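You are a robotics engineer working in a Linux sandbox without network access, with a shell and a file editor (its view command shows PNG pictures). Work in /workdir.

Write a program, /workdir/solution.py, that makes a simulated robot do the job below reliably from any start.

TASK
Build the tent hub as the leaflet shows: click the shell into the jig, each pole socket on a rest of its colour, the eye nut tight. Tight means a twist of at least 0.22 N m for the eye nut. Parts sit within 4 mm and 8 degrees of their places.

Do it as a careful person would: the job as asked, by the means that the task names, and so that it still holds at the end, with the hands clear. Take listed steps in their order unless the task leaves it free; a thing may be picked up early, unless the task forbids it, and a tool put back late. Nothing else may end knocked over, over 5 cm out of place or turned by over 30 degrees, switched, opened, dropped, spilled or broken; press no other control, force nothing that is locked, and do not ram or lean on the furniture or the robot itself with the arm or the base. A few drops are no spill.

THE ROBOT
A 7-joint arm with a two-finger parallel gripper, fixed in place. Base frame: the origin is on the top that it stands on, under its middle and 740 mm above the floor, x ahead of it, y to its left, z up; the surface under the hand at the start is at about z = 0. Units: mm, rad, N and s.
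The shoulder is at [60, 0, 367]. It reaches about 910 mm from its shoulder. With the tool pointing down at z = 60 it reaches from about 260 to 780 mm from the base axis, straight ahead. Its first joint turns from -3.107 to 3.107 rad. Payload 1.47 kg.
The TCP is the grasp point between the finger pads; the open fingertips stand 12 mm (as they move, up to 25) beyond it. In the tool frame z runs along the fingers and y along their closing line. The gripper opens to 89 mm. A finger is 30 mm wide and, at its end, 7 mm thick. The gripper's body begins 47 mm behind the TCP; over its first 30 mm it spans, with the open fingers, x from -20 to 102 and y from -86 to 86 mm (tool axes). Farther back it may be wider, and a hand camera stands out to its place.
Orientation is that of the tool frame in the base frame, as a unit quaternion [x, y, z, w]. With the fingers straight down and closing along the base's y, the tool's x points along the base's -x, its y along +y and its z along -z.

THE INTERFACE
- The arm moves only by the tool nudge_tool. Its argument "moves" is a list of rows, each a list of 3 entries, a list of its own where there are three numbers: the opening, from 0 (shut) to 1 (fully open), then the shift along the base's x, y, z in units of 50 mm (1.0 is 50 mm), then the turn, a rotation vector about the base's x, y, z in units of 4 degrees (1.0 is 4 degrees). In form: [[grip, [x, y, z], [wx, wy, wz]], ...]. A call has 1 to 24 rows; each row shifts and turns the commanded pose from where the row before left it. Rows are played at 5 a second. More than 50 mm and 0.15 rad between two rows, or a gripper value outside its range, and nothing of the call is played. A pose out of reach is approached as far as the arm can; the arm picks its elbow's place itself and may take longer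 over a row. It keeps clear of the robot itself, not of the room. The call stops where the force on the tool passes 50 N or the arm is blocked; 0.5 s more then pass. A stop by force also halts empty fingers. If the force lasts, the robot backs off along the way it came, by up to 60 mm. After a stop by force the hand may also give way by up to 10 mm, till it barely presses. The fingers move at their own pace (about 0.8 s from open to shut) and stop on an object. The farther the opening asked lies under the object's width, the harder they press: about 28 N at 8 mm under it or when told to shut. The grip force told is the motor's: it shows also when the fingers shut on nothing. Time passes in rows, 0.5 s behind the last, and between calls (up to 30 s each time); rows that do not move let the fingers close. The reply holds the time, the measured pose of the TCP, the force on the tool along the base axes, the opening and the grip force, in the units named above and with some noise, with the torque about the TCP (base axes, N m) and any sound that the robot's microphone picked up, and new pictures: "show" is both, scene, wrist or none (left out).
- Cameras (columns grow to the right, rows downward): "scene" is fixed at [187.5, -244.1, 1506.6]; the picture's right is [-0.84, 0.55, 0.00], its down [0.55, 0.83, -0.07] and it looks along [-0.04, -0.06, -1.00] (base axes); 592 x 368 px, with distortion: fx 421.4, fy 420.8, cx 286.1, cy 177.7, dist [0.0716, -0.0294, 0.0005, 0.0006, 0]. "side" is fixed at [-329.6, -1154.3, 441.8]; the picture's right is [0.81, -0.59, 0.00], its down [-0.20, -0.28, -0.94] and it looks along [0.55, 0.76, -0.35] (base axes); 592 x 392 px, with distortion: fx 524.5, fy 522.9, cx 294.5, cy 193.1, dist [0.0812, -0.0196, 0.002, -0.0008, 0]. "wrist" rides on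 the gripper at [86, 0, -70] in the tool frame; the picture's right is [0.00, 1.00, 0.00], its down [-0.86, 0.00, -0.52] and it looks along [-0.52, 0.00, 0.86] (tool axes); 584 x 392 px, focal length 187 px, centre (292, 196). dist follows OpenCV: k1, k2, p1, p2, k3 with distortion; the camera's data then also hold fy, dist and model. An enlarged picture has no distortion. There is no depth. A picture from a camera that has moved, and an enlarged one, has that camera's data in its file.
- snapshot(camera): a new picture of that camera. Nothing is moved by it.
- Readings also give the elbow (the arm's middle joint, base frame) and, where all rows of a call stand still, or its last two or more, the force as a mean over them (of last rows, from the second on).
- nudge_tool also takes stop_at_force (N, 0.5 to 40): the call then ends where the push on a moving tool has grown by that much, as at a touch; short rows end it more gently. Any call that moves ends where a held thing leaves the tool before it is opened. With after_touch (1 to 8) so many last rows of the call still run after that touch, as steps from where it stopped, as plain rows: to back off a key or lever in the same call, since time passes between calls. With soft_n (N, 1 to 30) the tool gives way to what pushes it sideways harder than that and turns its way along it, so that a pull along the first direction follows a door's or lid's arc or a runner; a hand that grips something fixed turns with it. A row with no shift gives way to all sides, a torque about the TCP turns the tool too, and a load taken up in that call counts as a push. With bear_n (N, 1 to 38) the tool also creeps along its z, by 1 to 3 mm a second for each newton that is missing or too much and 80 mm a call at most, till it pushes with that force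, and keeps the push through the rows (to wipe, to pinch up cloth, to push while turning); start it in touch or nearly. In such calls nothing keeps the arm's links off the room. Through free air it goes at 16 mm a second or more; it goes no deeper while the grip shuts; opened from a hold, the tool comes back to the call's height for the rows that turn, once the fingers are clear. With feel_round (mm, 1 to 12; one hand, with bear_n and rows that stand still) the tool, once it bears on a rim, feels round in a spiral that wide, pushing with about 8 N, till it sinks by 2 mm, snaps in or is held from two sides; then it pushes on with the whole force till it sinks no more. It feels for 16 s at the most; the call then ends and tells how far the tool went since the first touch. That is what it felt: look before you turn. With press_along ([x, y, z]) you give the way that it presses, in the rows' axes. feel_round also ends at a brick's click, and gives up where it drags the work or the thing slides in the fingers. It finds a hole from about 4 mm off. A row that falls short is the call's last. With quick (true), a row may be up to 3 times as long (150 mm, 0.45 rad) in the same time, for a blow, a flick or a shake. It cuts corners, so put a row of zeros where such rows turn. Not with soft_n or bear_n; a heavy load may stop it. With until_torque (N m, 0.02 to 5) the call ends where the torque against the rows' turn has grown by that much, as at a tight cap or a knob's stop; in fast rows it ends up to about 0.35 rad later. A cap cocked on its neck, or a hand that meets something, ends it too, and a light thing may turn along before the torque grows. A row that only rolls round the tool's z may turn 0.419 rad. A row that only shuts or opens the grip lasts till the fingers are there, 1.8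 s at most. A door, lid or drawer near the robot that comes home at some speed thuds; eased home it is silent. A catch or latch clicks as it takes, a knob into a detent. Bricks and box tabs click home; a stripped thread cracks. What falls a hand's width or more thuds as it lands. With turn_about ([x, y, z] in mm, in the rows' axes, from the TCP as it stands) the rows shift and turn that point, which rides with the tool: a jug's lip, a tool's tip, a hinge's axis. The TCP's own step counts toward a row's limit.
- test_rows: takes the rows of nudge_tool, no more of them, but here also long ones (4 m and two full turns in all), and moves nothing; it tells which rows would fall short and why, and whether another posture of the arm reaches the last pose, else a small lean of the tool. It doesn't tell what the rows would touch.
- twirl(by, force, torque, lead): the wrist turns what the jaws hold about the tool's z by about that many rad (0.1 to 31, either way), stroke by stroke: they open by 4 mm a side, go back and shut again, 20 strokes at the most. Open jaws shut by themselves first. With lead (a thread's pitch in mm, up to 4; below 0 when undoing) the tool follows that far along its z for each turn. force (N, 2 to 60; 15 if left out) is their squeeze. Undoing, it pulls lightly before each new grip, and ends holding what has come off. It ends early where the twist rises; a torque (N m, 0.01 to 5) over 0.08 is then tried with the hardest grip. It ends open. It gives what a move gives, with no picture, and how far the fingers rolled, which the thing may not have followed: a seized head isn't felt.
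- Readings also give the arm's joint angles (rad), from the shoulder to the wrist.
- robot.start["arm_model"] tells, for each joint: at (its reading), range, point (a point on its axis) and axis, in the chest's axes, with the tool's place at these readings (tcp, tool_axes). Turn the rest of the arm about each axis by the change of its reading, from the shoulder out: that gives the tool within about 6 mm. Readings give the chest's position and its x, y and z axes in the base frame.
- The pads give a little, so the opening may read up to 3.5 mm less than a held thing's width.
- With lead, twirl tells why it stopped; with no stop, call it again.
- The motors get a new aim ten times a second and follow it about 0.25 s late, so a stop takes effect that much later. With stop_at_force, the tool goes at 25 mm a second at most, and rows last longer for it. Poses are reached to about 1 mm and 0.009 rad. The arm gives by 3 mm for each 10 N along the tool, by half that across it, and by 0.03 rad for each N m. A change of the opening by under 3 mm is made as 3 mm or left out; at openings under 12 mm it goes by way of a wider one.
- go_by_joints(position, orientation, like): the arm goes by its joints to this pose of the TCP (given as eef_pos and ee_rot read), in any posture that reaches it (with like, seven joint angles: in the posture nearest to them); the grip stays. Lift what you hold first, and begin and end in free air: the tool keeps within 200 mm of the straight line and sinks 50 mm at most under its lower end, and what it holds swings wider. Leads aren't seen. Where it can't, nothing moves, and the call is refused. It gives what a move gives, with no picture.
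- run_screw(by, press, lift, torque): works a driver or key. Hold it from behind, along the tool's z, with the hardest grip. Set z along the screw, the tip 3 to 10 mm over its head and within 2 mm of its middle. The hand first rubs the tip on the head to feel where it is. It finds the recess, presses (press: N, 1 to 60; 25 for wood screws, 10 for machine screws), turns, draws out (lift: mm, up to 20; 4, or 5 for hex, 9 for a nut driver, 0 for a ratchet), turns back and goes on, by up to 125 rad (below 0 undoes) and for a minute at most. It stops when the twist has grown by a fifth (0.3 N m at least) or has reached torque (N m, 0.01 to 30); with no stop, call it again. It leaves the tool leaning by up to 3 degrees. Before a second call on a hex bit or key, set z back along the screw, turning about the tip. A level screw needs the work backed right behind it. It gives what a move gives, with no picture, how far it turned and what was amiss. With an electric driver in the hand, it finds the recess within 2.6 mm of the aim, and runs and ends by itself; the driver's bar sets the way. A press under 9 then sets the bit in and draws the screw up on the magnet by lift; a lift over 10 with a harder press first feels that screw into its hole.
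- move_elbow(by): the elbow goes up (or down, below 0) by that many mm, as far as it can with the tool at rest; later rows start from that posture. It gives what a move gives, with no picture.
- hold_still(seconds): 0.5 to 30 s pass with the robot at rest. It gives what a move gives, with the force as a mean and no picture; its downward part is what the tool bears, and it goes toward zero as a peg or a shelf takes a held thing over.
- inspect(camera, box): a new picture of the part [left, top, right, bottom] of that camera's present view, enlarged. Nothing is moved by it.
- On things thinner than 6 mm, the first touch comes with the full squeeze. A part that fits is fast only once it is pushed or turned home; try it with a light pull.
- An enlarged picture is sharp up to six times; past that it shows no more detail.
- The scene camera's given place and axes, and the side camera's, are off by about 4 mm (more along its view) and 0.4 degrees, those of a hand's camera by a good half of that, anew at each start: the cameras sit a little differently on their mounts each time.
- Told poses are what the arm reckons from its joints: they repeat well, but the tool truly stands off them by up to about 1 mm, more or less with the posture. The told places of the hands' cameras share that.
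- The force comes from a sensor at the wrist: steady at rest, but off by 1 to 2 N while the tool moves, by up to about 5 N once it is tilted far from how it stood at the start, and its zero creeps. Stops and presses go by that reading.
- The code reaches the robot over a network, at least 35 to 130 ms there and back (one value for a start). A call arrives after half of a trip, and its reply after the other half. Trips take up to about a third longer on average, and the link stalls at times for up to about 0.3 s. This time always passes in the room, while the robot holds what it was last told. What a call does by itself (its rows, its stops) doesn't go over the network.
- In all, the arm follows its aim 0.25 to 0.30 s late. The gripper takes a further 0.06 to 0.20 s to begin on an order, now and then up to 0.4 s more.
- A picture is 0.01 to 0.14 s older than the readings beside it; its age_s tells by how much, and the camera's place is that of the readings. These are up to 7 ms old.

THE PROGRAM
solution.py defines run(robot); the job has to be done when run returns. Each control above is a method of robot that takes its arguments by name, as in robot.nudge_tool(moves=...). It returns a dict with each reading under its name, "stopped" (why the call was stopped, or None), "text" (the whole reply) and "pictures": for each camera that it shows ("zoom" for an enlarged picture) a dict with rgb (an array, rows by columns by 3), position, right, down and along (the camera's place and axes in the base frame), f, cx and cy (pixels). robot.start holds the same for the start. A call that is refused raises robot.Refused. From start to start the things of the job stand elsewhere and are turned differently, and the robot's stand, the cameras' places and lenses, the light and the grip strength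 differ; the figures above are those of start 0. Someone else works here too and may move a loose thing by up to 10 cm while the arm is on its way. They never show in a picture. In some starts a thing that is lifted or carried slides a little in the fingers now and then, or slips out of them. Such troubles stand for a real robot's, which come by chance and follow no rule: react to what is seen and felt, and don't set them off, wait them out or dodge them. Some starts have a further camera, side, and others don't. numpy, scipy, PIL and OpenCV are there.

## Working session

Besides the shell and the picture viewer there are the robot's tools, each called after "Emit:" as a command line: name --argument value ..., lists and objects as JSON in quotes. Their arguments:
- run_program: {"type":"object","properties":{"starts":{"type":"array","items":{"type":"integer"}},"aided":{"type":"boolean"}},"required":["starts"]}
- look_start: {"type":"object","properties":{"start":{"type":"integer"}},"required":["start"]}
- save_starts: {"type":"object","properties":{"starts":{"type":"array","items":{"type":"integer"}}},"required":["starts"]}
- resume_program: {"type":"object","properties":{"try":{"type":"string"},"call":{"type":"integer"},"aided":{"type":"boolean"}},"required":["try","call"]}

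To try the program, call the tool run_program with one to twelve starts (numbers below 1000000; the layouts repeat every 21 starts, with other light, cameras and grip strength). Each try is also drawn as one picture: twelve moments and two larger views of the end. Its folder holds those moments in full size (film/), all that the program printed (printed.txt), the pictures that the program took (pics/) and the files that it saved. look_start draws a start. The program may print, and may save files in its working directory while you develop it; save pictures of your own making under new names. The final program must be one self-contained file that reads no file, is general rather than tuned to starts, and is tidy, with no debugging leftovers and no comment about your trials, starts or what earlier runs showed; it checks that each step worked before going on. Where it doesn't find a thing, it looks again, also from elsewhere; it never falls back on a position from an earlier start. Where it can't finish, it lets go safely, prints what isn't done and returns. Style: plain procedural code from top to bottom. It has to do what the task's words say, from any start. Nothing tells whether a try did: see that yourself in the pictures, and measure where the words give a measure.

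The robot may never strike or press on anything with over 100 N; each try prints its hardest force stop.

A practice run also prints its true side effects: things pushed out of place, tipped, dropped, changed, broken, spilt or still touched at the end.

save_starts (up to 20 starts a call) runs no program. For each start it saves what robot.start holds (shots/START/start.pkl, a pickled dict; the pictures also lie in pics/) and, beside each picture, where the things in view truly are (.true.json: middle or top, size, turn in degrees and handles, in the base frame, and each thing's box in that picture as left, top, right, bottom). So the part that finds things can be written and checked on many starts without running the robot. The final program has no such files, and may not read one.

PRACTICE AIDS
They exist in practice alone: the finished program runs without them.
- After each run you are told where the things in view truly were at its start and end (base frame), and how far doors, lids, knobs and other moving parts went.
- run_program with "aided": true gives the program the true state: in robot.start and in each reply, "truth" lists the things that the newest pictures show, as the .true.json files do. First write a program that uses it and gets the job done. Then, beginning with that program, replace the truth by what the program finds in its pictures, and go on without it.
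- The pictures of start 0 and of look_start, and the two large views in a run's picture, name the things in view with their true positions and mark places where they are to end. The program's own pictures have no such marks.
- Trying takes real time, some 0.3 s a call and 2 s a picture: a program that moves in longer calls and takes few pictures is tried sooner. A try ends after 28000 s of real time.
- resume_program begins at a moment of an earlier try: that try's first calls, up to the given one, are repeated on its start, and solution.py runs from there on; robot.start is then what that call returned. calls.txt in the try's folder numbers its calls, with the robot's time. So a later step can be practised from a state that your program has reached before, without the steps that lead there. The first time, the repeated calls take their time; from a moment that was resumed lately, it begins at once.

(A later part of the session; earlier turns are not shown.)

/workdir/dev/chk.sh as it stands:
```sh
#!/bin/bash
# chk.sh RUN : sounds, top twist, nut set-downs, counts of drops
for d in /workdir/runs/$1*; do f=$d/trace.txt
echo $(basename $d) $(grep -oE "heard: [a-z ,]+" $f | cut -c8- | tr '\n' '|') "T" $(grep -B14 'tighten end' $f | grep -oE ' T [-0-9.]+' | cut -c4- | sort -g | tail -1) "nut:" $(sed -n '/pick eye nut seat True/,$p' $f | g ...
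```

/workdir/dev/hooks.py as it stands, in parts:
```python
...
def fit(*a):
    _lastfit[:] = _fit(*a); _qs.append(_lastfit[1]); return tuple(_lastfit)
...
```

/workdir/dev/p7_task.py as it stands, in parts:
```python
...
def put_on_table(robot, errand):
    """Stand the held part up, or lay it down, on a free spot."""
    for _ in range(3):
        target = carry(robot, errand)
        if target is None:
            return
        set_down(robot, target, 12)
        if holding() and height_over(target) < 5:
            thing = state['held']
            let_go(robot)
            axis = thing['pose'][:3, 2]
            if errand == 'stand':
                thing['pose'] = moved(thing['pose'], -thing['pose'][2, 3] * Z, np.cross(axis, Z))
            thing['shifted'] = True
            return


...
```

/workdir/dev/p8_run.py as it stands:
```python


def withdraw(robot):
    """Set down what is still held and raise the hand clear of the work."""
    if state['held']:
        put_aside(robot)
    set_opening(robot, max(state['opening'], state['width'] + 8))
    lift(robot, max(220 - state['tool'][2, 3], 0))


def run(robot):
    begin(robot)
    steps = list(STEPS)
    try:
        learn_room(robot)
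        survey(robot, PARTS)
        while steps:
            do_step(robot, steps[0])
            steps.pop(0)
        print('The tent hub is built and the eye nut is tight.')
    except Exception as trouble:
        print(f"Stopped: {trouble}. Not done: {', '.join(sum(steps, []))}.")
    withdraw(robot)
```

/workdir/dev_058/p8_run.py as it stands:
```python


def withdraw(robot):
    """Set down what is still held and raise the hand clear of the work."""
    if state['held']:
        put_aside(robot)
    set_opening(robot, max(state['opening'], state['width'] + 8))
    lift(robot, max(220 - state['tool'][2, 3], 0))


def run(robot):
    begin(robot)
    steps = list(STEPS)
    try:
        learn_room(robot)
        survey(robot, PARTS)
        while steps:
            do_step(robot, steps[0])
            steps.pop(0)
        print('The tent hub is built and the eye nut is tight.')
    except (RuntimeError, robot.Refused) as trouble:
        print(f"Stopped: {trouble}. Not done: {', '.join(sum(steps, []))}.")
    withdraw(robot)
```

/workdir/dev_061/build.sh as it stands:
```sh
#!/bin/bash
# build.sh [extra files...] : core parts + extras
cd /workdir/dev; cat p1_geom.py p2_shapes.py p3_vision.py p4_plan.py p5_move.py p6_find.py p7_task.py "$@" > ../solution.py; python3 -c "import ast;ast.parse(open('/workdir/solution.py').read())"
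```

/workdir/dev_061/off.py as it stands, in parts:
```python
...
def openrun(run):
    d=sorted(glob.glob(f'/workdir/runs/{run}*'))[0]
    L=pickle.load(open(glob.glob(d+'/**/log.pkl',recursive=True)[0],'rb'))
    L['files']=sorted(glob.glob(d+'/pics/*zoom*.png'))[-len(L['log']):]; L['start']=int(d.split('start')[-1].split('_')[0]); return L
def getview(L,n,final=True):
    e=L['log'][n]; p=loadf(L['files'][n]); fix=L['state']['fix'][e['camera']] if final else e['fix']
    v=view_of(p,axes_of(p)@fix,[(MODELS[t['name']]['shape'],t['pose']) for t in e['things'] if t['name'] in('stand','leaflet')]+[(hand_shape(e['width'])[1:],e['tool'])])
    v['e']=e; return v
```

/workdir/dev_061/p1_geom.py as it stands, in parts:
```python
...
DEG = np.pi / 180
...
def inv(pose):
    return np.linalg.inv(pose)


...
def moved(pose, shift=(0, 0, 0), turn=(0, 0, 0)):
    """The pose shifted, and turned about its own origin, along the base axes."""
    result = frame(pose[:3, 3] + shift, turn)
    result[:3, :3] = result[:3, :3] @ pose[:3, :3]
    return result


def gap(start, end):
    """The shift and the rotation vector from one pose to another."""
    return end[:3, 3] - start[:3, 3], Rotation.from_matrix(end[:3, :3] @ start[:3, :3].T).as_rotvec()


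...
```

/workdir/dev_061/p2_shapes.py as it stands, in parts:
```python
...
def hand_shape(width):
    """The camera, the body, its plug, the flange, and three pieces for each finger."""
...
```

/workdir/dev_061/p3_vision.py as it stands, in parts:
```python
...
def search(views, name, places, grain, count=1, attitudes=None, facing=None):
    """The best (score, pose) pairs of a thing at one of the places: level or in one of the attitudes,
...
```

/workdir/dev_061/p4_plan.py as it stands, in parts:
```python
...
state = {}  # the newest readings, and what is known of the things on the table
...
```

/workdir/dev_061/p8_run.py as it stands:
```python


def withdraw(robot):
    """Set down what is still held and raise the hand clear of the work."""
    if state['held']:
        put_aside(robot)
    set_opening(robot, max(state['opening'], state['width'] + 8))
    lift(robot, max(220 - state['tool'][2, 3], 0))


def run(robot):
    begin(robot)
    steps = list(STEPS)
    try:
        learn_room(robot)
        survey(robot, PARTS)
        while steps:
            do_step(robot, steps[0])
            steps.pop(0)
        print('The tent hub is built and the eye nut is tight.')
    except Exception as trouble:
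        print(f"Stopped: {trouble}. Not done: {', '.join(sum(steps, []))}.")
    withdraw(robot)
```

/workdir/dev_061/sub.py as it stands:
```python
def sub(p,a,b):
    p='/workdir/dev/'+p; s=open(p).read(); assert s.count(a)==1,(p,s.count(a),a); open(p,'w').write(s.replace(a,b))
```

```bash
cd /workdir; cat dev/p3_vision.py
```

```text
# ---------------------------------------------------------------- finding things in pictures

def axes_of(picture):
    pose = frame(picture['position'])
    pose[:3, :3] = Rotation.from_matrix(np.array([picture[k] for k in ('right', 'down', 'along')]).T).as_matrix()
    return pose


def view_of(picture, pose, screens=()):
    """A picture with its camera's pose and the (shape, pose) pairs that may hide things in it."""
    rgb = cv2.GaussianBlur(picture['rgb'].astype(np.float32), (0, 0), 0.8)
    return dict(rgb=rgb, tone=np.sqrt(rgb / 255), pose=pose, f=picture['f'], screens=list(screens),
                centre=np.array([picture['cx'], picture['cy']]) - 0.5, size=np.array(rgb.shape[1::-1]))


def project(view, points):
    local = put(inv(view['pose']), points)
    return view['centre'] + view['f'] * local[..., :2] / np.maximum(local[..., 2:], 1)


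def pixel_size(view, point):
    return max(put(inv(view['pose']), point)[2], 30) / view['f']


def sample(image, pixels, border=cv2.BORDER_CONSTANT):
    pixels = np.asarray(pixels, np.float32).clip(-9999, 9999)
    return cv2.remap(image, pixels, None, cv2.INTER_LINEAR, borderMode=border)


def in_sight(view, points):
    pixels = project(view, points)
    seen = np.all((pixels > 2) & (pixels < view['size'] - 3), axis=-1)
    for shape, pose in view['screens']:
        seen[seen] = ~hidden(shape, put(inv(pose), points[seen]), put(inv(pose), view['pose'][:3, 3]))
    return seen


def edges_of(view, name, pose, step):
    """A thing's outline in the base frame, where it lies in the picture, and its direction there."""
    points, ways = outline(MODELS[name]['shape'], put(inv(pose), view['pose'][:3, 3]), step)
    points, ahead = put(pose, points), put(pose, points + ways)
    pixels = project(view, points)
    return points, pixels, unit(project(view, ahead) - pixels)


def tinted(name, rgb):
    """Whether these colours can be those of the thing."""
    red, green, blue = np.moveaxis(rgb + 4, -1, 0)
    grey = np.maximum(red, blue) < 1.5 * np.minimum(red, blue)
    return {'red socket': (red > 1.65 * green) & (green - blue < 0.3 * (red - blue)),
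            'blue socket': blue > 1.35 * red,
            'buffer ring': (green > 1.7 * blue) & (red < 1.6 * green),
            'washer': (red > 1.3 * blue) & (green > 1.15 * blue) | (red > 225),
            'jig': (red > 1.3 * blue) & (green > 1.1 * blue) | (blue > 200) & (red > 250),
            'socket rest': (red > 1.3 * blue) & (green > 1.1 * blue) | (blue > 200) & (red > 250),
            'shell': (np.abs(red - blue) < 0.4 * green + 14) & (green < 125)}.get(name, grey)


def edge_field(view, blur):
    """Per pixel, the strength of the edge there times the cosine and sine of twice its angle."""
    key = ('field', round(blur * 2))
    if key not in view:
        scale = max(round(blur * 2) / 2, 1)
        tone = cv2.GaussianBlur(view['tone'], (0, 0), 0.5 * scale)
        gx, gy = (cv2.Sobel(tone, cv2.CV_32F, i, 1 - i, scale=scale / 4) for i in (1, 0))
        tensor = np.dstack([(gy * gy - gx * gx).sum(2), -2 * (gx * gy).sum(2), (gx * gx + gy * gy).sum(2)])
        tensor = cv2.GaussianBlur(tensor, (0, 0), 0.6 * scale)
        view[key] = tensor[..., :2] / (tensor[..., 2:] + 0.06 ** 2)
    return view[key]


def agreement(view, name, pose, shifts, grain):
    """How well the picture's edges agree with the thing's outline at each shift of the pose."""
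    size = MODELS[name]['size']
    points, _, ways = edges_of(view, name, pose, max(size / 12, 2))
    if not len(points):
        return np.zeros(len(shifts))
    keep = np.linspace(0, len(points) - 1, min(len(points), int(40 + size))).astype(int)
    points, (u, v) = points[keep], ways[keep].T
    field = edge_field(view, 0.8 * grain / pixel_size(view, points.mean(0)))
    camera = inv(view['pose'])
    local = put(camera, points).astype(np.float32) + (shifts @ camera[:3, :3].T).astype(np.float32)[:, None]
    found = sample(field, view['centre'].astype(np.float32)
                   + view['f'] * local[..., :2] / np.maximum(local[..., 2:], 1))
    return (found[..., 0] @ (u * u - v * v) + found[..., 1] @ (2 * u * v)) / len(points)


def grid(radius, step):
    """Level points within the radius of the origin."""
    line = np.arange(-int(radius / step), int(radius / step) + 1) * step
    points = np.stack(np.meshgrid(line, line, [0.0]), -1).reshape(-1, 3)
    return points[np.linalg.norm(points, axis=1) <= radius]


def level_attitudes(name, grain):
    """The thing lying on the table at the origin, turned every way."""
    thing = MODELS[name]
    return [frame(turn=turn * Z) @ thing['lying']
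            for turn in np.arange(0, thing['repeat'] or 1e-6, 1.5 * grain / thing['size'])]


def search(views, name, places, grain, count=1, attitudes=None, facing=None):
    """The best (score, pose) pairs of a thing at one of the places: level or in one of the attitudes,
    and turned any way or facing a point."""
    thing, view, corners = MODELS[name], views[-1], corners_of(name)
    attitudes = attitudes or level_attitudes(name, grain)
    places = places[np.any([in_sight(v, places + 10 * Z) for v in views], axis=0)]
    cell_size = 0.25 * min(v['pose'][2, 3] for v in views)
    cells = np.floor(places[:, 0] / cell_size) * 1000 + np.floor(places[:, 1] / cell_size)
    results = []
    for cell, attitude in product(np.unique(cells), attitudes):
        middle = places[cells == cell].mean(0)
        pose, shifts = moved(attitude, middle), places[cells == cell] - middle
        shifts = shifts[shifts[:, 2] + put(pose, corners)[:, 2].min() > -4]
        if not len(shifts) or facing is not None and unit(facing - middle) @ pose[:3, 1] > -0.5:
            continue
        if len(thing['painted']):
            colours = sample(view['rgb'], project(view, put(pose, thing['painted'][::2]) + shifts[:, None]))
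            shifts = shifts[(tinted(name, colours) & colours.any(-1)).mean(1) > 0.55]
        if len(shifts):
            scores = np.mean([agreement(v, name, pose, shifts, grain) for v in views], axis=0)
            results += [(scores[i], moved(pose, shifts[i]))
                        for i in np.argsort(-scores)[:1 if len(attitudes) > 1 else 8]]
    best = []
    for score, pose in sorted(results, key=lambda result: -result[0]):
        if len(best) < count and all(np.linalg.norm(middle_of(name, pose) - middle_of(name, other)) > 15
                                     for _, other in best):
            best.append((score, pose))
    return best


def middle_of(name, pose):
    return put(pose, inv(MODELS[name]['lying'])[:3, 3] * Z)


def measure(view, name, pose, reach):
    """Match the outline with the nearest edges. Gives, for each point that is in sight, its place,
    the direction across the outline, how far the edge lies that way (mm) and the edge's weight."""
    scale = pixel_size(view, middle_of(name, pose))
    points, pixels, ways = edges_of(view, name, pose, max(1.2, 3 * scale))
    seen = in_sight(view, points)
    points, pixels, ways = points[seen], pixels[seen], ways[seen]
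    if len(points) < 12:
        return np.zeros((0, 3)), np.zeros((0, 3)), np.zeros(0), np.zeros(0)
    across = ways[:, ::-1] * [1, -1]
    span = int(np.clip(reach / scale, 2, 30))
    steps = np.arange(-span - 2, span + 3)
    left, mid, right = (sample(view['tone'], (pixels + a * ways)[:, None] + steps[:, None] * across[:, None],
                               cv2.BORDER_REPLICATE) for a in (-1.5, 0, 1.5))
    profile = (left + mid + right) / 3
    slope = np.linalg.norm(profile[:, 2:] - profile[:, :-2], axis=-1)
    inner = slope[:, 1:-1]
    crooked = np.linalg.norm(right - left, axis=-1)[:, 2:-2]
    strength = (inner >= slope[:, 2:]) * (inner >= slope[:, :-2]) * inner / (inner + crooked + 0.035)
    row, best = np.arange(len(points)), (strength * np.exp(-(steps[2:-2] / span) ** 2)).argmax(1)
    a, b, c = slope[row, best], slope[row, best + 1], slope[row, best + 2]
    offset = steps[2:-2][best] + np.clip(0.5 * (a - c) / (a - 2 * b + c - 1e-9), -0.5, 0.5)
    local = put(inv(view['pose']), points)
    normal = np.column_stack([across, -(across * local[:, :2]).sum(1) / local[:, 2]])
    length = np.linalg.norm(normal, axis=1)
    normal = normal @ view['pose'][:3, :3].T / length[:, None]
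    return points, normal, offset * local[:, 2] / view['f'] / length, strength[row, best]


def solve(slopes, offsets, weights, slack, drift, reach):
    """Robust least squares, with each unknown held to its first value within its slack."""
    step, hold = np.zeros(len(slack)), 1 / np.asarray(slack, float) ** 2
    for _ in range(6):
        w = weights / (1 + ((offsets - slopes @ step) / max(reach / 3, 0.2)) ** 2)
        step = np.linalg.solve(slopes.T @ (slopes * w[:, None]) + np.diag(hold),
                               slopes.T @ (w * offsets) - hold * drift)
    return step


def fit(views, name, pose, slack, reaches=(3, 2, 1.2, 0.8, 0.6)):
    """Refine a pose on the edges in the views. The slack tells how far it may shift (mm) and turn
    (rad) along the three axes. Gives the pose and the share of its outline that the last view shows."""
    drift = np.zeros(6)
    for reach in reaches:
        pivot = middle_of(name, pose)
        points, normals, offsets, weights = map(np.concatenate, zip(*(measure(v, name, pose, reach) for v in views)))
        if not len(points):
            return pose, 0
        slopes = np.hstack([normals, np.cross(points - pivot, normals)])
        step = solve(slopes, offsets, weights * 300 * len(views) / len(points), slack, drift, reach)
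        pose = frame(pivot + step[:3], step[3:]) @ frame(-pivot) @ pose
        drift += step
    return pose, quality(views[-1], name, pose)


def quality(view, name, pose):
    """From 0 to 1: how well the edges and the colour in the view bear out this pose."""
    tolerance = max(0.7, 1.2 * pixel_size(view, middle_of(name, pose)))
    _, _, offsets, weights = measure(view, name, pose, 2 * tolerance)
    painted = put(pose, MODELS[name]['painted'])
    painted = painted[in_sight(view, painted)]
    if not len(offsets):
        return 0
    good = np.mean(weights * np.exp(-(offsets / tolerance) ** 2))
    if len(painted) < 3 or view.get('edges only'):
        return good
    return good if tinted(name, sample(view['rgb'], project(view, painted)[None])).mean() >= 0.5 else 0.6 * good


def calibrate(views, jig):
    """Fit the jig's pose and the error of the camera's mount together, on views from several sides."""
    told, fix, drift = [view['pose'] for view in views], np.eye(4), np.zeros(12)
    for reach in (8, 6, 4, 3, 2, 1.5, 1, 1):
        parts = []
        for view, pose in zip(views, told):
            view['pose'] = pose @ fix
            points, normals, offsets, weights = measure(view, 'jig', jig, reach)
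            axes, eye = view['pose'][:3, :3], view['pose'][:3, 3]
            parts.append((np.hstack([normals, np.cross(points - jig[:3, 3], normals),
                                     -normals @ axes, -np.cross(points - eye, normals) @ axes]), offsets, weights))
        step = solve(*map(np.concatenate, zip(*parts)),
                     [20, 20, 0.01, 1e-5, 1e-5, 0.2] + [3] * 3 + [0.006] * 3, drift, reach)
        jig, fix, drift = moved(jig, step[:3], step[3:6]), fix @ frame(step[6:9], step[9:]), drift + step
    for view, pose in zip(views, told):
        view['pose'] = pose @ fix
    return jig, fix


def share_seen(view, name, pose):
    """The share of a thing's outline that lies in the view and is not hidden."""
    points = edges_of(view, name, pose, MODELS[name]['size'] / 10)[0]
    return in_sight(view, points).sum() / max(len(points), 1)
```

```bash
cd /workdir; cat > dev/t_nut2.py <<'EOF'
import sys; sys.path.insert(0,'/workdir/dev')
import off,re
from off import *
from multiprocessing import Pool
def one(run):
    out=[]; L=openrun(run); state.update(L['state'])
    T=open(f'/workdir/runs/{run}/trace.txt').read()
    for i,e in enumerate(L['log']):
        if e['held']!='eye nut' or 'after' not in e: continue
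        pose=inv(e['after']['grip'])
        if (e['tool']@pose)[2,2]<0.99: continue
        m=re.search(r'picture %d wrist.*?set_down left ([-0-9.]+) part[^\n]*target \[[^\]]* ([-0-9.]+)\]'%i,T,re.S)
        if not m: continue
        v=getview(L,i)
        v.update({'pose': state['mount'] @ state['fix']['wrist'], 'edges only': True,'screens': [(hand_shape(e['width'])[1:], np.eye(4))]})
        up=e['tool'][2,:3]
        a,qa=fit([v],'eye nut',pose,[0.05,0.3,3,0.002,0.002,0.002],(2,1.5,1,.7,.5))
        b,qb=fit([v],'eye nut',pose,[3,0.3,3,0.002,0.002,0.002],(2,1.5,1,.7,.5))
        c,qc=fit([v],'eye nut',pose,[3,0.3,3,0.02,0.05,0.05],(2,1.5,1,.7,.5))
        out.append('%s p%d left %s (%s) at %s | z only %s %.2f | xz %s %.2f | all %s %s %.2f fix %s'%(run,i,m[1],m[2],pose[:3,3].round(1),gap(pose,a)[0].round(1),qa,gap(pose,b)[0].round(1),qb,gap(pose,c)[0].round(1),(gap(pose,c)[1]/DEG).round(1),qc,state['fix']['wrist'][:3,3].round(1)))
    return out
runs=[d.split('/')[-2] for p in ('066','068') for d in sorted(glob.glob(f'/workdir/runs/{p}*/log.pkl'))]
with Pool(2) as p:
    R=p.map(one,runs)
print('\n'.join(l for r in R for l in r))
EOF
python3 dev/t_nut2.py
```

```text
066_start154 p57 left 7.7 (61.4) at [12.7  0.3 41.2] | z only [-0.   0.1 -0.5] 0.58 | xz [-0.6  0.1  0.1] 0.60 | all [-0.6  0.1  0.1] [-0.1 -0.  -0.1] 0.60 fix [-1.5 -0.7 -1.1]
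066_start154 p59 left 7.7 (61.4) at [ 0.5  0.  45.6] | z only [ 0.   0.  -0.1] 0.56 | xz [ 0.1  0.  -0.2] 0.56 | all [ 0.5  0.1 -0.6] [-0.2  0.7  0.4] 0.57 fix [-1.5 -0.7 -1.1]
066_start155 p61 left 0.2 (1.3) at [15.4  0.3 38. ] | z only [-0.   0.1  0.1] 0.55 | xz [-0.4  0.1  0.4] 0.56 | all [-0.5  0.6  0.5] [-0.2 -0.3  1.2] 0.60 fix [-1.1  0.4  3.3]
066_start155 p63 left 7.8 (61.4) at [ 0.5  0.  45.9] | z only [-0. -0. -1.] 0.55 | xz [-0.4 -0.  -0.4] 0.55 | all [-1.1 -0.1  0.7] [ 0.2 -1.3  0.3] 0.55 fix [-1.1  0.4  3.3]
066_start156 p65 left -0.5 (1.3) at [-17.9   0.   32.9] | z only [ 0.   0.  -0.1] 0.58 | xz [-0.4  0.   0.3] 0.58 | all [ 0.1 -0.1  0. ] [0.2 0.5 0.3] 0.59 fix [ 0.9 -0.5  2.1]
066_start156 p67 left 7.9 (61.4) at [ 0.3  0.  45.5] | z only [0.  0.1 0. ] 0.54 | xz [0.  0.1 0. ] 0.55 | all [-0.3  0.2  0.7] [-0.4  0.7 -0.1] 0.57 fix [ 0.9 -0.5  2.1]
066_start157 p58 left 7.6 (61.4) at [-17.6  -0.   31.5] | z only [-0. -0. -0.] 0.61 | xz [-0.5 -0.   0.5] 0.62 | all [-0.6  0.   0.5] [-0.  -0.  -0.1] 0.62 fix [ 1.2 -0.6  2.4]
066_start157 p60 left 7.6 (61.4) at [ 0.1 -0.1 46.2] | z only [-0.   0.1 -1.6] 0.55 | xz [-0.9  0.  -0.1] 0.56 | all [-1.8  0.2  1.2] [-0.3 -1.3 -0.7] 0.58 fix [ 1.2 -0.6  2.4]
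066_start158 p56 left -1.1 (1.3) at [-19.2   0.2  33.6] | z only [ 0.   0.1 -0.1] 0.60 | xz [ 0.4  0.1 -0.5] 0.61 | all [ 0.7  0.3 -0.7] [-0.2  0.3 -0.6] 0.62 fix [-0.5  2.  -1.6]
066_start158 p58 left 7.9 (61.4) at [-0.   0.  46.1] | z only [-0.   0.  -1.1] 0.55 | xz [-1.5  0.   1.4] 0.55 | all [-1.8  0.2  1.7] [-0.2 -1.1 -0.1] 0.56 fix [-0.5  2.  -1.6]
066_start159 p62 left 0.3 (1.3) at [12.7  0.  39. ] | z only [ 0.  -0.  -0.2] 0.54 | xz [ 0.4 -0.  -0.5] 0.54 | all [ 0.5 -0.6 -0.6] [ 0.2  0.2 -1.1] 0.54 fix [ 0.3  1.2 -1.5]
066_start159 p64 left 8.0 (61.4) at [ 0.   0.  45.6] | z only [-0.  -0.1 -1.4] 0.55 | xz [-0.6 -0.1 -0.4] 0.55 | all [-1.6 -0.1  1.2] [ 0.3 -0.9 -0.1] 0.56 fix [ 0.3  1.2 -1.5]
066_start160 p57 left 1.0 (1.3) at [-17.9  -0.2  32.3] | z only [-0.  -0.1  0.3] 0.48 | xz [ 0.2 -0.1  0.1] 0.48 | all [-0.4 -0.2  0.4] [ 0.2 -0.5  0. ] 0.48 fix [-1.2  1.1 -4.1]
066_start160 p59 left 8.0 (61.4) at [-0.3  0.  46.9] | z only [-0.  -0.  -0.9] 0.56 | xz [-0.6 -0.   0. ] 0.56 | all [-1.   0.   0.8] [-0.  -0.9  0.2] 0.56 fix [-1.2  1.1 -4.1]
066_start161 p83 left -0.4 (1.3) at [12.9 -0.  38.6] | z only [0.  0.1 0.2] 0.59 | xz [-0.   0.1  0.2] 0.59 | all [ 0.2 -0.1  0. ] [-0.   0.5 -0.6] 0.60 fix [ 3.2 -1.6  1.2]
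066_start161 p85 left 10.4 (61.4) at [ 0.3 -0.1 48.8] | z only [ 0.  -0.1 -0.1] 0.56 | xz [-0.2 -0.1  0.2] 0.55 | all [0.1 0.1 0. ] [-0.3  0.7  0.2] 0.57 fix [ 3.2 -1.6  1.2]
066_start161 p86 left 10.5 (61.4) at [ 0.3 -0.1 48.8] | z only [ 0. -0. -0.] 0.60 | xz [ 0.1 -0.  -0.2] 0.60 | all [ 0.9  0.1 -1. ] [-0.2  2.9 -0.1] 0.63 fix [ 3.2 -1.6  1.2]
066_start161 p88 left 10.5 (61.4) at [ 0.5  0.  46. ] | z only [-0.  -0.   0.5] 0.59 | xz [-0.4 -0.   1.1] 0.58 | all [-0.3  0.1  1.1] [-0.2  0.3  0.5] 0.62 fix [ 3.2 -1.6  1.2]
066_start162 p72 left 9.0 (61.4) at [-17.3   0.1  32. ] | z only [ 0.   0.1 -0.3] 0.56 | xz [-0.4  0.1  0.2] 0.56 | all [-0.2  0.3  0. ] [ 0.   0.2 -0.6] 0.58 fix [ 0.7 -0.4 -3.2]
066_start162 p74 left 9.0 (61.4) at [ 0.2  0.2 45.6] | z only [ 0.  -0.1 -1.4] 0.54 | xz [-0.6 -0.1 -0.5] 0.54 | all [-1.4  0.2  0.8] [-0.4 -1.1 -0.2] 0.55 fix [ 0.7 -0.4 -3.2]
066_start163 p57 left -1.2 (1.3) at [-18.8  -5.8  33.6] | z only [ 0.   0.  -0.2] 0.55 | xz [ 0.2  0.  -0.4] 0.56 | all [ 0.3 -0.  -0.5] [-0.3  0.   0.5] 0.56 fix [ 0.9  0.3 -1.6]
066_start163 p59 left 9.8 (61.4) at [-0.4  0.  46.1] | z only [-0.  -0.  -2.2] 0.53 | xz [-2.   0.   1.4] 0.55 | all [-2.1  0.3  1.1] [-0.5 -1.3 -0.8] 0.55 fix [ 0.9  0.3 -1.6]
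066_start164 p60 left 1.6 (1.3) at [-18.5  -0.   32.5] | z only [-0.   0.1  0.5] 0.43 | xz [-0.1  0.1  0.6] 0.44 | all [-0.6  0.1  0.8] [-0.3  1.1 -0.1] 0.44 fix [0.3 0.4 0.6]
066_start164 p62 left 7.9 (61.4) at [-0.3  0.  46.5] | z only [-0.  -0.  -0.2] 0.55 | xz [-1.1 -0.   1.4] 0.55 | all [-1.1  0.1  1.2] [-0.1 -1.1 -0.6] 0.57 fix [0.3 0.4 0.6]
066_start165 p74 left -0.4 (1.3) at [13.9  0.2 40.2] | z only [ 0.   0.1 -0.1] 0.57 | xz [ 0.2  0.1 -0.3] 0.57 | all [ 0.4  0.3 -0.6] [-0.1  0.4  0.5] 0.57 fix [-2.5  1.5  0.9]
066_start165 p76 left 7.9 (61.4) at [-0.1  0.2 46.3] | z only [-0.   0.1  0.1] 0.56 | xz [-0.4  0.1  0.8] 0.56 | all [-0.4 -0.1  0.6] [ 0.6 -1.2 -0. ] 0.60 fix [-2.5  1.5  0.9]
068_start166 p65 left -0.8 (1.3) at [-18.3  -0.3  32.8] | z only [ 0.  -0.1 -0.1] 0.58 | xz [-0.  -0.1 -0.1] 0.58 | all [ 0.4 -0.2 -0.3] [-0.1  0.4  0.4] 0.59 fix [ 1.9  0.  -1.5]
068_start166 p67 left 8.0 (61.4) at [-0.1 -0.1 45.8] | z only [-0.  -0.1 -0.4] 0.57 | xz [-0.4 -0.1  0.2] 0.58 | all [-0.4 -0.1  0.2] [ 0.2 -0.3 -0.4] 0.58 fix [ 1.9  0.  -1.5]
068_start166 p68 left 8.0 (61.4) at [-0.1 -0.1 45.8] | z only [ 0.  -0.1 -0.6] 0.58 | xz [ 0.3 -0.1 -1. ] 0.57 | all [ 0.2 -0.1 -0.7] [ 0.2  0.8 -0.4] 0.59 fix [ 1.9  0.  -1.5]
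068_start167 p77 left 1.0 (1.3) at [13.  -5.4 38. ] | z only [-0.  -0.1  0.6] 0.58 | xz [-0.7 -0.1  1.2] 0.61 | all [ 0.5 -0.1  0.1] [0.1 1.7 0.1] 0.63 fix [ 2.5 -2.5 -4.6]
068_start167 p79 left 7.9 (61.4) at [-0.2 -0.1 45.8] | z only [-0.  -0.  -1.8] 0.58 | xz [-1.5 -0.   0.4] 0.59 | all [-1.7  0.1  0.7] [-0.4 -0.6  0.3] 0.59 fix [ 2.5 -2.5 -4.6]
068_start167 p80 left 7.9 (61.4) at [-0.2 -0.1 45.8] | z only [ 0.  0. -2.] 0.58 | xz [-0.3  0.  -1.5] 0.58 | all [-1.3 -0.  -0.1] [ 0.  -1.8 -0.2] 0.59 fix [ 2.5 -2.5 -4.6]
068_start168 p63 left -0.5 (1.3) at [13.8  0.2 39.4] | z only [ 0. -0. -0.] 0.59 | xz [ 0.2 -0.  -0.2] 0.59 | all [ 0.5  0.  -0.5] [-0.   0.5  0.1] 0.59 fix [ 0.4 -0.1  1.8]
068_start168 p65 left 7.7 (61.4) at [ 0.2  0.  46.1] | z only [-0.  -0.1 -2. ] 0.53 | xz [-1.  -0.2 -0.4] 0.51 | all [-1.4 -0.   0.2] [-0.3 -1.6 -0.3] 0.53 fix [ 0.4 -0.1  1.8]
068_start168 p66 left 7.7 (61.4) at [ 0.2  0.  46.1] | z only [ 0.  -0.2 -2.1] 0.54 | xz [-0.2 -0.2 -1.8] 0.54 | all [-1.2 -0.3 -0.1] [ 0.4 -1.4 -0.2] 0.55 fix [ 0.4 -0.1  1.8]
068_start169 p58 left 0.1 (1.3) at [-18.9   0.   31.4] | z only [0. 0. 0.] 0.56 | xz [-0.8  0.   0.9] 0.58 | all [-0.5  0.1  0.8] [-0.2  0.3 -0.3] 0.58 fix [ 0.7 -0.1 -2.9]
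068_start169 p64 left 8.2 (61.4) at [14.4 -0.9 42.5] | z only [-0. -0.  0.] 0.59 | xz [-0.7 -0.   0.7] 0.61 | all [-0.8 -0.1  0.8] [ 0.1 -0.2 -0.1] 0.61 fix [ 0.7 -0.1 -2.9]
068_start169 p66 left 8.2 (61.4) at [-11.2   0.2  47.3] | z only [-0.  -0.1 -1.7] 0.56 | xz [-1.9  0.1  1. ] 0.58 | all [-2.3  0.4  1.4] [-0.7 -0.7 -0.6] 0.58 fix [ 0.7 -0.1 -2.9]
068_start169 p67 left 8.2 (61.4) at [-11.2   0.2  47.3] | z only [-0.   0.  -1.7] 0.59 | xz [-1.3  0.1 -0. ] 0.61 | all [-1.   0.2 -0.3] [-0.2  0.3 -0.7] 0.61 fix [ 0.7 -0.1 -2.9]
068_start170 p61 left 8.0 (61.4) at [ 0.6 -0.  45.8] | z only [ 0.  -0.   0.4] 0.56 | xz [ 0.3 -0.  -0.1] 0.56 | all [ 0.6 -0.  -0.2] [-0.1  1.   0.4] 0.56 fix [-1.4 -1.4  1.8]
068_start170 p62 left 8.0 (61.4) at [ 0.6 -0.  45.8] | z only [0.  0.  0.2] 0.55 | xz [ 1.2  0.  -1.7] 0.56 | all [ 1.  0. -1.] [-0.   1.   0.2] 0.57 fix [-1.4 -1.4  1.8]
068_start171 p65 left -0.4 (1.3) at [-18.5  -4.6  33.2] | z only [ 0. -0. -0.] 0.54 | xz [-0. -0.  0.] 0.54 | all [-0.1 -0.   0. ] [ 0.1 -0.  -0.1] 0.54 fix [-0.5  1.8  1.9]
068_start171 p67 left 7.7 (61.4) at [-0.1  0.1 46.4] | z only [-0.  -0.1 -1.3] 0.55 | xz [-1.  -0.   0.4] 0.55 | all [-1.2 -0.1  0.7] [ 0.  -1.1  0.3] 0.55 fix [-0.5  1.8  1.9]
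068_start171 p68 left 7.7 (61.4) at [-0.1  0.1 46.4] | z only [ 0.  -0.  -1.4] 0.57 | xz [ 0.1 -0.  -1.5] 0.57 | all [-0.  -0.1 -1.2] [0.1 0.6 0.2] 0.57 fix [-0.5  1.8  1.9]
068_start172 p72 left 0.6 (1.3) at [-17.7   0.1  32.2] | z only [0.  0.2 0.2] 0.40 | xz [-0.8  0.3  0.9] 0.40 | all [-0.5  0.8  0.9] [-0.5  0.7 -1.3] 0.42 fix [ 0.1 -1.   0.3]
068_start172 p78 left 8.7 (61.4) at [ 1.   0.2 45.8] | z only [-0.   0.1 -0.1] 0.58 | xz [-0.8  0.1  1.1] 0.58 | all [-0.4  0.2  0.5] [-0.3 -0.1  0.6] 0.56 fix [ 0.1 -1.   0.3]
068_start172 p79 left 8.7 (61.4) at [ 1.   0.2 45.8] | z only [-0.   0.1 -0.2] 0.64 | xz [-0.1  0.1 -0. ] 0.64 | all [-0.1  0.2 -0.3] [-0.2 -0.4  0.4] 0.66 fix [ 0.1 -1.   0.3]
068_start173 p70 left 7.6 (61.4) at [12.1  0.1 41.1] | z only [-0.  -0.  -0.4] 0.63 | xz [-0.1 -0.  -0.4] 0.63 | all [-0.2  0.1 -0.3] [-0.  -0.2  0.3] 0.63 fix [ 0.6 -2.9  0.1]
068_start173 p72 left 7.6 (61.4) at [ 0.1 -0.1 46.4] | z only [ 0.  -0.  -0.2] 0.55 | xz [-0.1 -0.  -0.1] 0.55 | all [-0.   0.1  0.1] [-0.1  0.9 -0.4] 0.56 fix [ 0.6 -2.9  0.1]
068_start173 p73 left 7.6 (61.4) at [ 0.1 -0.1 46.4] | z only [ 0.  -0.  -0.3] 0.63 | xz [ 1.  -0.  -1.6] 0.65 | all [ 0.8  0.  -1.2] [-0.1  0.8 -0.4] 0.65 fix [ 0.6 -2.9  0.1]
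068_start174 p62 left -0.9 (1.3) at [-19.1  -0.   32.9] | z only [ 0. -0.  0.] 0.52 | xz [-0. -0.  0.] 0.52 | all [ 0.5  0.1 -0.2] [ 0.   0.5 -0.2] 0.52 fix [-0.  -2.1  0. ]
068_start174 p64 left 7.8 (61.4) at [-0.   0.1 46.6] | z only [ 0.   0.  -0.5] 0.54 | xz [-0.   0.  -0.5] 0.54 | all [-0.7  0.2  0.5] [-0.5  0.5 -0.4] 0.55 fix [-0.  -2.1  0. ]
068_start174 p65 left 7.8 (61.4) at [-0.   0.1 46.6] | z only [ 0.  -0.  -0.8] 0.55 | xz [ 1.  -0.  -2.2] 0.57 | all [ 0.9 -0.  -1.7] [ 0.   0.9 -0.1] 0.57 fix [-0.  -2.1  0. ]
068_start175 p68 left 9.7 (61.4) at [11.4  0.1 40.2] | z only [-0.   0.1 -0.2] 0.62 | xz [-0.2  0.1  0. ] 0.62 | all [-0.2  0.3  0. ] [-0.2  0.1  0.5] 0.62 fix [-0.   3.6 -2. ]
068_start175 p70 left 9.7 (61.4) at [-0.5  0.  46. ] | z only [-0.   0.   0.3] 0.56 | xz [-1.   0.1  2. ] 0.57 | all [-0.3 -0.1  0.4] [ 0.5 -1.2  1.1] 0.58 fix [-0.   3.6 -2. ]
068_start175 p71 left 9.7 (61.4) at [-0.5  0.  46. ] | z only [ 0.   0.2 -0. ] 0.57 | xz [ 0.6  0.2 -1. ] 0.57 | all [ 0.5  0.2 -0.5] [-0.2  1.3  1.1] 0.59 fix [-0.   3.6 -2. ]
068_start176 p70 left 14.0 (61.4) at [-0.   0.2 46.4] | z only [-0.   0.1 -1.6] 0.56 | xz [-1.1  0.1  0.1] 0.58 | all [-1.9  0.2  1.2] [-0.4 -1.4 -0.2] 0.59 fix [ 1.6 -2.1 -0.4]
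068_start176 p71 left 14.0 (61.4) at [-0.   0.2 46.4] | z only [ 0.   0.  -1.7] 0.56 | xz [-0.1  0.  -1.6] 0.56 | all [-0.9 -0.  -0.5] [ 0.  -2.   0.1] 0.59 fix [ 1.6 -2.1 -0.4]
068_start176 p72 left 10.1 (61.4) at [-0.   0.3 49.4] | z only [ 0. -0.  0.] 0.59 | xz [ 0.  0. -0.] 0.59 | all [ 0.  -0.   0.1] [0.4 0.4 0.6] 0.60 fix [ 1.6 -2.1 -0.4]
068_start176 p73 left 10.1 (61.4) at [-0.   0.3 49.4] | z only [ 0. -0. -0.] 0.59 | xz [ 0.3 -0.  -0.4] 0.59 | all [ 0.9 -0.  -0.9] [ 0.   3.7 -0.1] 0.60 fix [ 1.6 -2.1 -0.4]
068_start176 p74 left 10.3 (61.4) at [ 0.1  0.3 49.4] | z only [ 0.  -0.   0.3] 0.56 | xz [ 0.5 -0.  -0.4] 0.57 | all [ 0.4  0.1 -0.1] [-0.3  0.7 -0.3] 0.56 fix [ 1.6 -2.1 -0.4]
068_start176 p75 left 10.3 (61.4) at [ 0.1  0.3 49.4] | z only [ 0.  -0.   0.2] 0.58 | xz [ 0.9 -0.  -1.1] 0.59 | all [ 1.4 -0.  -1.2] [ 0.   4.1 -0. ] 0.62 fix [ 1.6 -2.1 -0.4]
068_start176 p76 left 10.5 (61.4) at [ 0.2  0.2 49.5] | z only [ 0.  -0.   0.4] 0.58 | xz [ 0.6 -0.  -0.5] 0.57 | all [ 1.3  0.  -1.1] [-0.1  3.  -0.4] 0.58 fix [ 1.6 -2.1 -0.4]
068_start176 p78 left 10.5 (61.4) at [ 0.1  0.1 50.2] | z only [-0.   0.1 -0.1] 0.58 | xz [-0.4  0.1  0.5] 0.57 | all [-0.4  0.3  0.5] [-0.5  0.2 -0.5] 0.56 fix [ 1.6 -2.1 -0.4]
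068_start176 p79 left 10.5 (61.4) at [ 0.1  0.1 50.2] | z only [ 0.   0.1 -0.2] 0.57 | xz [ 0.3  0.1 -0.6] 0.57 | all [ 0.4  0.1 -0.7] [-0.1 -0.1  0.5] 0.56 fix [ 1.6 -2.1 -0.4]
068_start176 p80 left 9.5 (61.4) at [ 0.2  0.2 50.3] | z only [0.  0.  0.1] 0.58 | xz [ 0.2  0.  -0.2] 0.58 | all [ 0.3  0.  -0.3] [0.4 0.3 0.5] 0.58 fix [ 1.6 -2.1 -0.4]
068_start176 p81 left 9.5 (61.4) at [ 0.2  0.2 50.3] | z only [0. 0. 0.] 0.56 | xz [ 0.7  0.  -0.9] 0.56 | all [ 0.7  0.1 -0.9] [-0.1  0.2  0.5] 0.56 fix [ 1.6 -2.1 -0.4]
068_start176 p82 left 11.6 (61.4) at [ 0.1  0.2 50.2] | z only [ 0.  -0.   1.3] 0.52 | xz [ 1.5 -0.  -0.3] 0.54 | all [ 1.9 -0.   0.1] [0.5 2.3 0.8] 0.56 fix [ 1.6 -2.1 -0.4]
068_start176 p83 left 11.6 (61.4) at [ 0.1  0.2 50.2] | z only [0.  0.1 1.2] 0.45 | xz [ 1.7  0.1 -0.5] 0.52 | all [ 2.8  0.1 -1. ] [-0.1  5.6  0.4] 0.58 fix [ 1.6 -2.1 -0.4]
068_start176 p84 left 11.1 (61.4) at [ 0.2  0.2 51.7] | z only [ 0.  -0.   0.3] 0.56 | xz [ 0.6 -0.  -0.7] 0.57 | all [ 0.7 -0.  -0.3] [0.2 1.9 0.2] 0.59 fix [ 1.6 -2.1 -0.4]
068_start176 p86 left 11.1 (61.4) at [11.2  0.1 48.3] | z only [-0.   0.2 -0.8] 0.58 | xz [-1.1  0.1  1. ] 0.59 | all [-1.1  0.1  0.9] [ 0.1  0.1 -0.5] 0.59 fix [ 1.6 -2.1 -0.4]
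068_start176 p87 left 11.1 (61.4) at [11.2  0.1 48.3] | z only [-0.   0.1 -1. ] 0.66 | xz [-0.8  0.1  0.4] 0.67 | all [-0.8  0.1  0.2] [-0.2 -0.6  0.3] 0.67 fix [ 1.6 -2.1 -0.4]
068_start177 p66 left -0.0 (1.3) at [-18.3  -0.1  32.7] | z only [ 0.  -0.  -0.3] 0.56 | xz [-0.9 -0.   0.7] 0.58 | all [-0.1 -0.   0.3] [ 0.3  0.7 -0.2] 0.58 fix [3.1 0.9 0.3]
068_start177 p68 left 8.1 (61.4) at [ 0.  -0.2 45.4] | z only [ 0.  -0.   0.1] 0.59 | xz [-0.1 -0.1  0.3] 0.59 | all [-0.3  0.1  0.7] [-0.3 -1.1  0.2] 0.60 fix [3.1 0.9 0.3]
068_start177 p69 left 8.1 (61.4) at [ 0.  -0.2 45.4] | z only [0. 0. 0.] 0.54 | xz [ 0.3  0.  -0.5] 0.55 | all [ 0.4  0.1 -0.5] [-0.1  0.9 -0.2] 0.56 fix [3.1 0.9 0.3]
```

```bash
cd /workdir/dev; cat sub.py; cat x12.py; cat resume.txt; grep -n "def targets_for" -A25 p4_plan.py; grep -n CHECKPOINT ../runs/068_start176/trace.txt | tail -4; sed -n 265,268p ../runs/068_start176/calls.txt;  sed -n 334,338p ../runs/068_start176/calls.txt
```

```text
def sub(p,a,b):
    p='/workdir/dev/'+p; s=open(p).read(); assert s.count(a)==1,(p,s.count(a),a); open(p,'w').write(s.replace(a,b))
def run(robot):
    import glob, os
    r = robot.hold_still(seconds=0.5)
    wanted = [l.split() for l in open('/workdir/dev/resume.txt') if l.strip()]
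    def off(w):
        s = _pickle.load(open('/workdir/runs/%s/cp%s.pkl' % tuple(w[:2]), 'rb'))
        return np.abs(s['joints'] - r['joint angles']).max()
    w = min(wanted, key=off); print('resume', w, off(w))
    RESUME(robot, '/workdir/runs/%s/cp%s.pkl' % tuple(w[:2]), int(w[2]))
    assert off(w) < 0.06
    steps = list(STEPS)
    if len(w) > 3: steps = steps[:int(w[3])]
    while all(sum(bool(t.get('seated')) for t in things_named(n)) == PARTS[n][0] for n in steps[0]): steps.pop(0)
    for step in steps:
        do_step(robot, step)
    CHECKPOINT(robot, 'done')
    print('done')
066_start161 338 338
281:def targets_for(thing, errand):
282-    """The part's poses for an errand, their costs and the room around them. The errand is to 'seat' it,
283-    to 'stand' it up on the table or to 'shift' it to a free spot."""
284-    name = thing['name']
285-    if errand == 'seat':
286-        poses = spun(seats_for(name), {'shell': 60, 'red socket': 5, 'blue socket': 5}.get(name, 15))
287-        poses[:, 2, 3] += 8.5 * (name == 'buffer ring')
288-        return poses, np.zeros(len(poses)), room_near(poses[:, :3, 3].mean(0), 1, others(thing))
289-    attitudes = [(resting_pose(thing), 0)]
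290-    if errand == 'stand':
291-        attitudes = [(frame(12 * abs(np.sin(lean)) * Z, lean * X), 12 * abs(lean))
292-                     for lean in np.arange(-12, 13, 6) * DEG]
293-    poses, costs = map(np.array, zip(*[(frame(spot, turn * DEG * Z) @ attitude, cost + 0.3 * rank)
294-                                       for rank, spot in enumerate(free_spots(thing))
295-                                       for attitude, cost in attitudes for turn in range(0, 360, 20)]))
296-    if kind_of(thing) == 'eye nut' and errand == 'shift':
297-        pointing = (poses[:, :3, 2] * outward(poses[:, :3, 3])).sum(1)
298-        costs += 20 * (1 - np.abs(pointing)) + np.abs(radius(poses[:, :3, 3]) - 520 + 90 * pointing) / 40
299-    return poses, costs, room_near(poses[:, :3, 3].mean(0), 2.5, others(thing))
300-
301-
302-def resting_pose(thing):
303-    """The part as it would rest on the table at the origin, with the same side up."""
304-    lying = MODELS[thing['name']]['lying']
305-    up = thing['pose'][2, :3]
306-    if kind_of(thing) == 'standing nut':
388:CHECKPOINT handle eye nut call 249
414:CHECKPOINT handle eye nut call 267
508:CHECKPOINT handle eye nut call 344
597:CHECKPOINT handle eye nut call 416
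265 530.6 s nudge_tool
266 531.9 s nudge_tool
267 533.5 s nudge_tool
268 535.9 s nudge_tool
334 638.8 s nudge_tool
335 639.6 s nudge_tool
336 640.5 s nudge_tool
337 642.1 s nudge_tool
338 645.4 s go_by_joints
```

```bash
cd /workdir/dev; cp -r /workdir/dev /workdir/dev_068; python3 - <<'EOF'
from sub import sub
sub('p7_task.py','''            axis = thing['pose'][:3, 2]
            if errand == 'stand':
                thing['pose'] = moved(thing['pose'], -thing['pose'][2, 3] * Z, np.cross(axis, Z))
            thing['shifted'] = True
''','''            if errand == 'stand':
                thing['pose'] = moved(thing['pose'], -thing['pose'][2, 3] * Z, np.cross(thing['pose'][:3, 2], Z))
            else:
                thing['pose'][2, 3] = target[2, 3]
            thing['shifted'] = True
''')
EOF
echo "068_start176 267 267" > resume.txt; ./build.sh x12.py hooks.py
```

```text
(no output)
```

Emit:
resume_program --try "068_start176" --call 267

```text
start 176: the program ran to its end; ended at 983 s after 230 calls; force stops 0; side effects: none; picture: runs/069_start176/film.png
truly, at the start (base frame, mm): buffer ring middle [688.0, -466.0, 9.0], turned -32.0 degrees; blue pole socket middle [418.0, 137.0, 9.0], turned -90.0 degrees; blue pole socket middle [346.0, -169.0, 9.0], turned 160.0 degrees; blue pole socket middle [301.0, 96.0, 17.0], turned 45.0 degrees; blue pole socket middle [525.0, 71.0, 9.0], turned -22.0 degrees; red pole socket middle [273.0, 125.0, 17.0], turned 45.0 degrees; red pole socket middle [360.0, 236.0, 9.0], turned -3.0 degrees; hub cover middle [849.0, -247.0, 9.0], turned -80.0 degrees; thick washer middle [453.0, -424.0, 4.0], turned 56.0 degrees; hub shell middle [691.0, -197.0, 33.0], turned 58.0 degrees; eye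 nut middle [668.0, -338.0, 9.0], turned -116.0 degrees; socket rest middle [318.0, 85.0, 9.0], turned -45.0 degrees; leaflet middle [706.0, 121.0, 133.0], turned -40.0 degrees
truly, at the end (base frame, mm): buffer ring middle [523.0, -113.0, 26.0], turned -15.0 degrees; blue pole socket middle [542.0, -47.0, 26.0], turned 75.0 degrees; blue pole socket middle [474.0, -64.0, 26.0], turned 134.0 degrees; blue pole socket middle [590.0, -96.0, 26.0], turned 15.0 degrees; blue pole socket middle [572.0, -163.0, 26.0], turned -45.0 degrees; red pole socket middle [457.0, -131.0, 26.0], turned -165.0 degrees; red pole socket middle [506.0, -180.0, 26.0], turned -105.0 degrees; hub cover middle [524.0, -113.0, 45.0], turned -81.0 degrees; thick washer middle [524.0, -113.0, 58.0], turned 90.0 degrees; hub shell middle [523.0, -113.0, 38.0], turned 75.0 degrees; eye nut middle [523.0, -113.0, 88.0], turned 117.0 degrees; leaflet middle [706.0, 121.0, 133.0], turned -40.0 degrees; socket rest middle [318.0, 85.0, 9.0], turned -45.0 degrees
resume ['068_start176', '267', '267'] 0.0020000000000000018
done
```

```bash
cd /workdir; python3 dev/t_catch.py -a | grep '^069'; grep -E '^  >|heard' runs/069_start176/trace.txt | cut -c1-170; dev/chk.sh 069
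```

```text
069_start176 left 13.4 MISS   n 6 dz -0.4 F [-0.6  0.3  2.2] off0 [0.4 0.1] offm [ 0.5 -0.4]
069_start176 left 10.9 MISS   n 6 dz -0.9 F [-0.8  0.3  1.9] off0 [0.3 0.1] offm [ 0.6 -0.4]
069_start176 left 10.3 MISS   n 6 dz 0.0 F [-0.9  0.5  2.1] off0 [ 0.2 -0.2] offm [ 0.7 -0.4]
069_start176 left 9.0 caught n 6 dz -1.1 F [-0.2 -0.6  0.9] off0 [ 0.4 -0. ] offm [ 0.5 -0.3]
  > plan_pick eye nut seat cost 1.5 [ 452.8 -423.3   46.1] tilt 0.1 yaw -79.9 op 20 (0.3s)
  > plan_pick eye nut seat cost 1.5 [ 452.8 -423.3   46.1] tilt 0.1 yaw -79.9 op 20 (0.3s)
  > refit eye nut q 0.48 [ 453.6 -423.7   -0. ] tilt 0.1 yaw -80.8 moved [ 0.7 -0.4 -0. ] (0.5s)
  > plan_pick eye nut seat cost 0.0 [ 453.5 -423.7   46.1] tilt 0.1 yaw -80.8 op 20 (0.4s)
  > pick eye nut seat True (1.5s)
  > examine_held eye nut True [-0.6  0.1 45.7] change [-0.   0.2 -0. ] turn [-0.1 -0.  -0. ] q [0.47 0.59 0.5  0.53] (0.2s)
  > stud_offset [0.5 0.5 0. ] q 0.58 (0.1s)
  > set_down left 13.4 part [ 524.6 -112.4   74.8] tilt 0.1 yaw 134.6 target [ 525.  -112.5   61.4] tilt 0.0 yaw 134.8 (0.0s)
  > examine_held eye nut True [-0.5  0.1 48.8] change [0.1 0.  3.1] turn [-0.1  0.  -0. ] q [0.57 0.59 0.57 0.56] (0.2s)
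  > stud_offset [0.5 0.6 0. ] q 0.59 (0.1s)
  > set_down left 10.9 part [ 524.5 -112.1   72.3] tilt 0.2 yaw 134.5 target [ 525.  -112.4   61.4] tilt 0.0 yaw 134.8 (0.0s)
  > examine_held eye nut True [-0.4  0.2 48.8] change [0.1 0.  0. ] turn [-0.  0. -0.] q [0.46 0.59 0.58 0.55] (0.2s)
  > stud_offset [0.7 0.5 0. ] q 0.59 (0.1s)
  > set_down left 10.3 part [ 524.3 -112.4   71.7] tilt 0.2 yaw 134.7 target [ 525.1 -112.5   61.4] tilt 0.0 yaw 134.8 (0.0s)
  > examine_held eye nut True [-0.3  0.1 48.8] change [ 0.1 -0.   0. ] turn [-0.   0.1 -0. ] q [0.46 0.59 0.62 0.54] (0.2s)
  > set_down left 2.2 part [ 453.3 -423.1    2.2] tilt 0.1 yaw -139.9 target [ 453.1 -422.9    0. ] tilt 0.0 yaw -140.0 (0.0s)
  > plan_pick eye nut seat cost 0.0 [ 453.3 -423.1   46.1] tilt 0.0 yaw -139.9 op 20 (0.3s)
  > plan_pick eye nut seat cost 0.0 [ 453.3 -423.1   46.1] tilt 0.0 yaw -139.9 op 20 (0.3s)
  > refit eye nut q 0.53 [ 452.8 -423.4   -0. ] tilt 0.1 yaw -140.1 moved [-0.5 -0.3 -0. ] (0.5s)
  > plan_pick eye nut seat cost 0.0 [ 452.8 -423.4   46.1] tilt 0.0 yaw -140.1 op 20 (0.3s)
  > pick eye nut seat True (1.5s)
  > examine_held eye nut True [ 0.2  0.2 50.7] change [-0.   0.2  4.5] turn [-0. -0.  0.] q [0.54 0.57 0.55 0.53] (0.2s)
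  > stud_offset [0.4 0.6 0. ] q 0.58 (0.1s)
  > set_down left 9.0 part [ 524.  -112.    70.4] tilt 0.2 yaw 134.5 target [ 524.8 -112.4   61.4] tilt 0.0 yaw 134.8 (0.0s)
  > tighten end [ 523.9 -111.8   62.7] (0.5s)
069_start176 T 0.42 nut: 13.4 10.9 10.3 2.2 9.0 | lost: | pushes 0
```

```bash
cd /workdir/dev; cat build.sh; ./build.sh p8_run.py; cd ..; wc -l solution.py; awk 'length>120' solution.py | wc -l; grep -nE "print|open\(|pickle|truth|TODO|import " solution.py; python3 -m pyflakes solution.py 2>&1 | head; head -40 solution.py
```

```text
#!/bin/bash
# build.sh [extra files...] : core parts + extras
cd /workdir/dev; cat p1_geom.py p2_shapes.py p3_vision.py p4_plan.py p5_move.py p6_find.py p7_task.py "$@" > ../solution.py; python3 -c "import ast;ast.parse(open('/workdir/solution.py').read())"
1833 solution.py
0
8:from itertools import product
10:import cv2
11:import numpy as np
12:from scipy.ndimage import map_coordinates
13:from scipy.spatial import ConvexHull
14:from scipy.spatial.transform import Rotation
1830:        print('The tent hub is built and the eye nut is tight.')
1832:        print(f"Stopped: {trouble}. Not done: {', '.join(sum(steps, []))}.")
python3.13: No module named pyflakes
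"""Build the tent hub in its jig: shell, buffer ring, six pole sockets, cover, washer and eye nut.

Things are found by fitting the outlines of their shapes to the edges in the pictures. Each part is looked at
before it is taken, in the fingers and in its seat; one that has moved or slipped away is looked for anew.
The shell is pressed till it is heard to click, and the eye nut is turned till the wrist feels the twist.
Lengths are in mm, forces in N and torques in N m.
"""
from itertools import product

import cv2
import numpy as np
from scipy.ndimage import map_coordinates
from scipy.spatial import ConvexHull
from scipy.spatial.transform import Rotation

X, Y, Z = np.eye(3)
DEG = np.pi / 180


# ---------------------------------------------------------------- poses (4 x 4, mm)

def frame(place=(0, 0, 0), turn=(0, 0, 0)):
    pose = np.eye(4)
    pose[:3, :3] = Rotation.from_rotvec(turn).as_matrix()
    pose[:3, 3] = place
    return pose


def inv(pose):
    return np.linalg.inv(pose)


def put(pose, points):
    return np.asarray(points, float) @ pose[:3, :3].T + pose[:3, 3]


def unit(v):
    return v / (np.linalg.norm(v, axis=-1, keepdims=True) + 1e-12)
```

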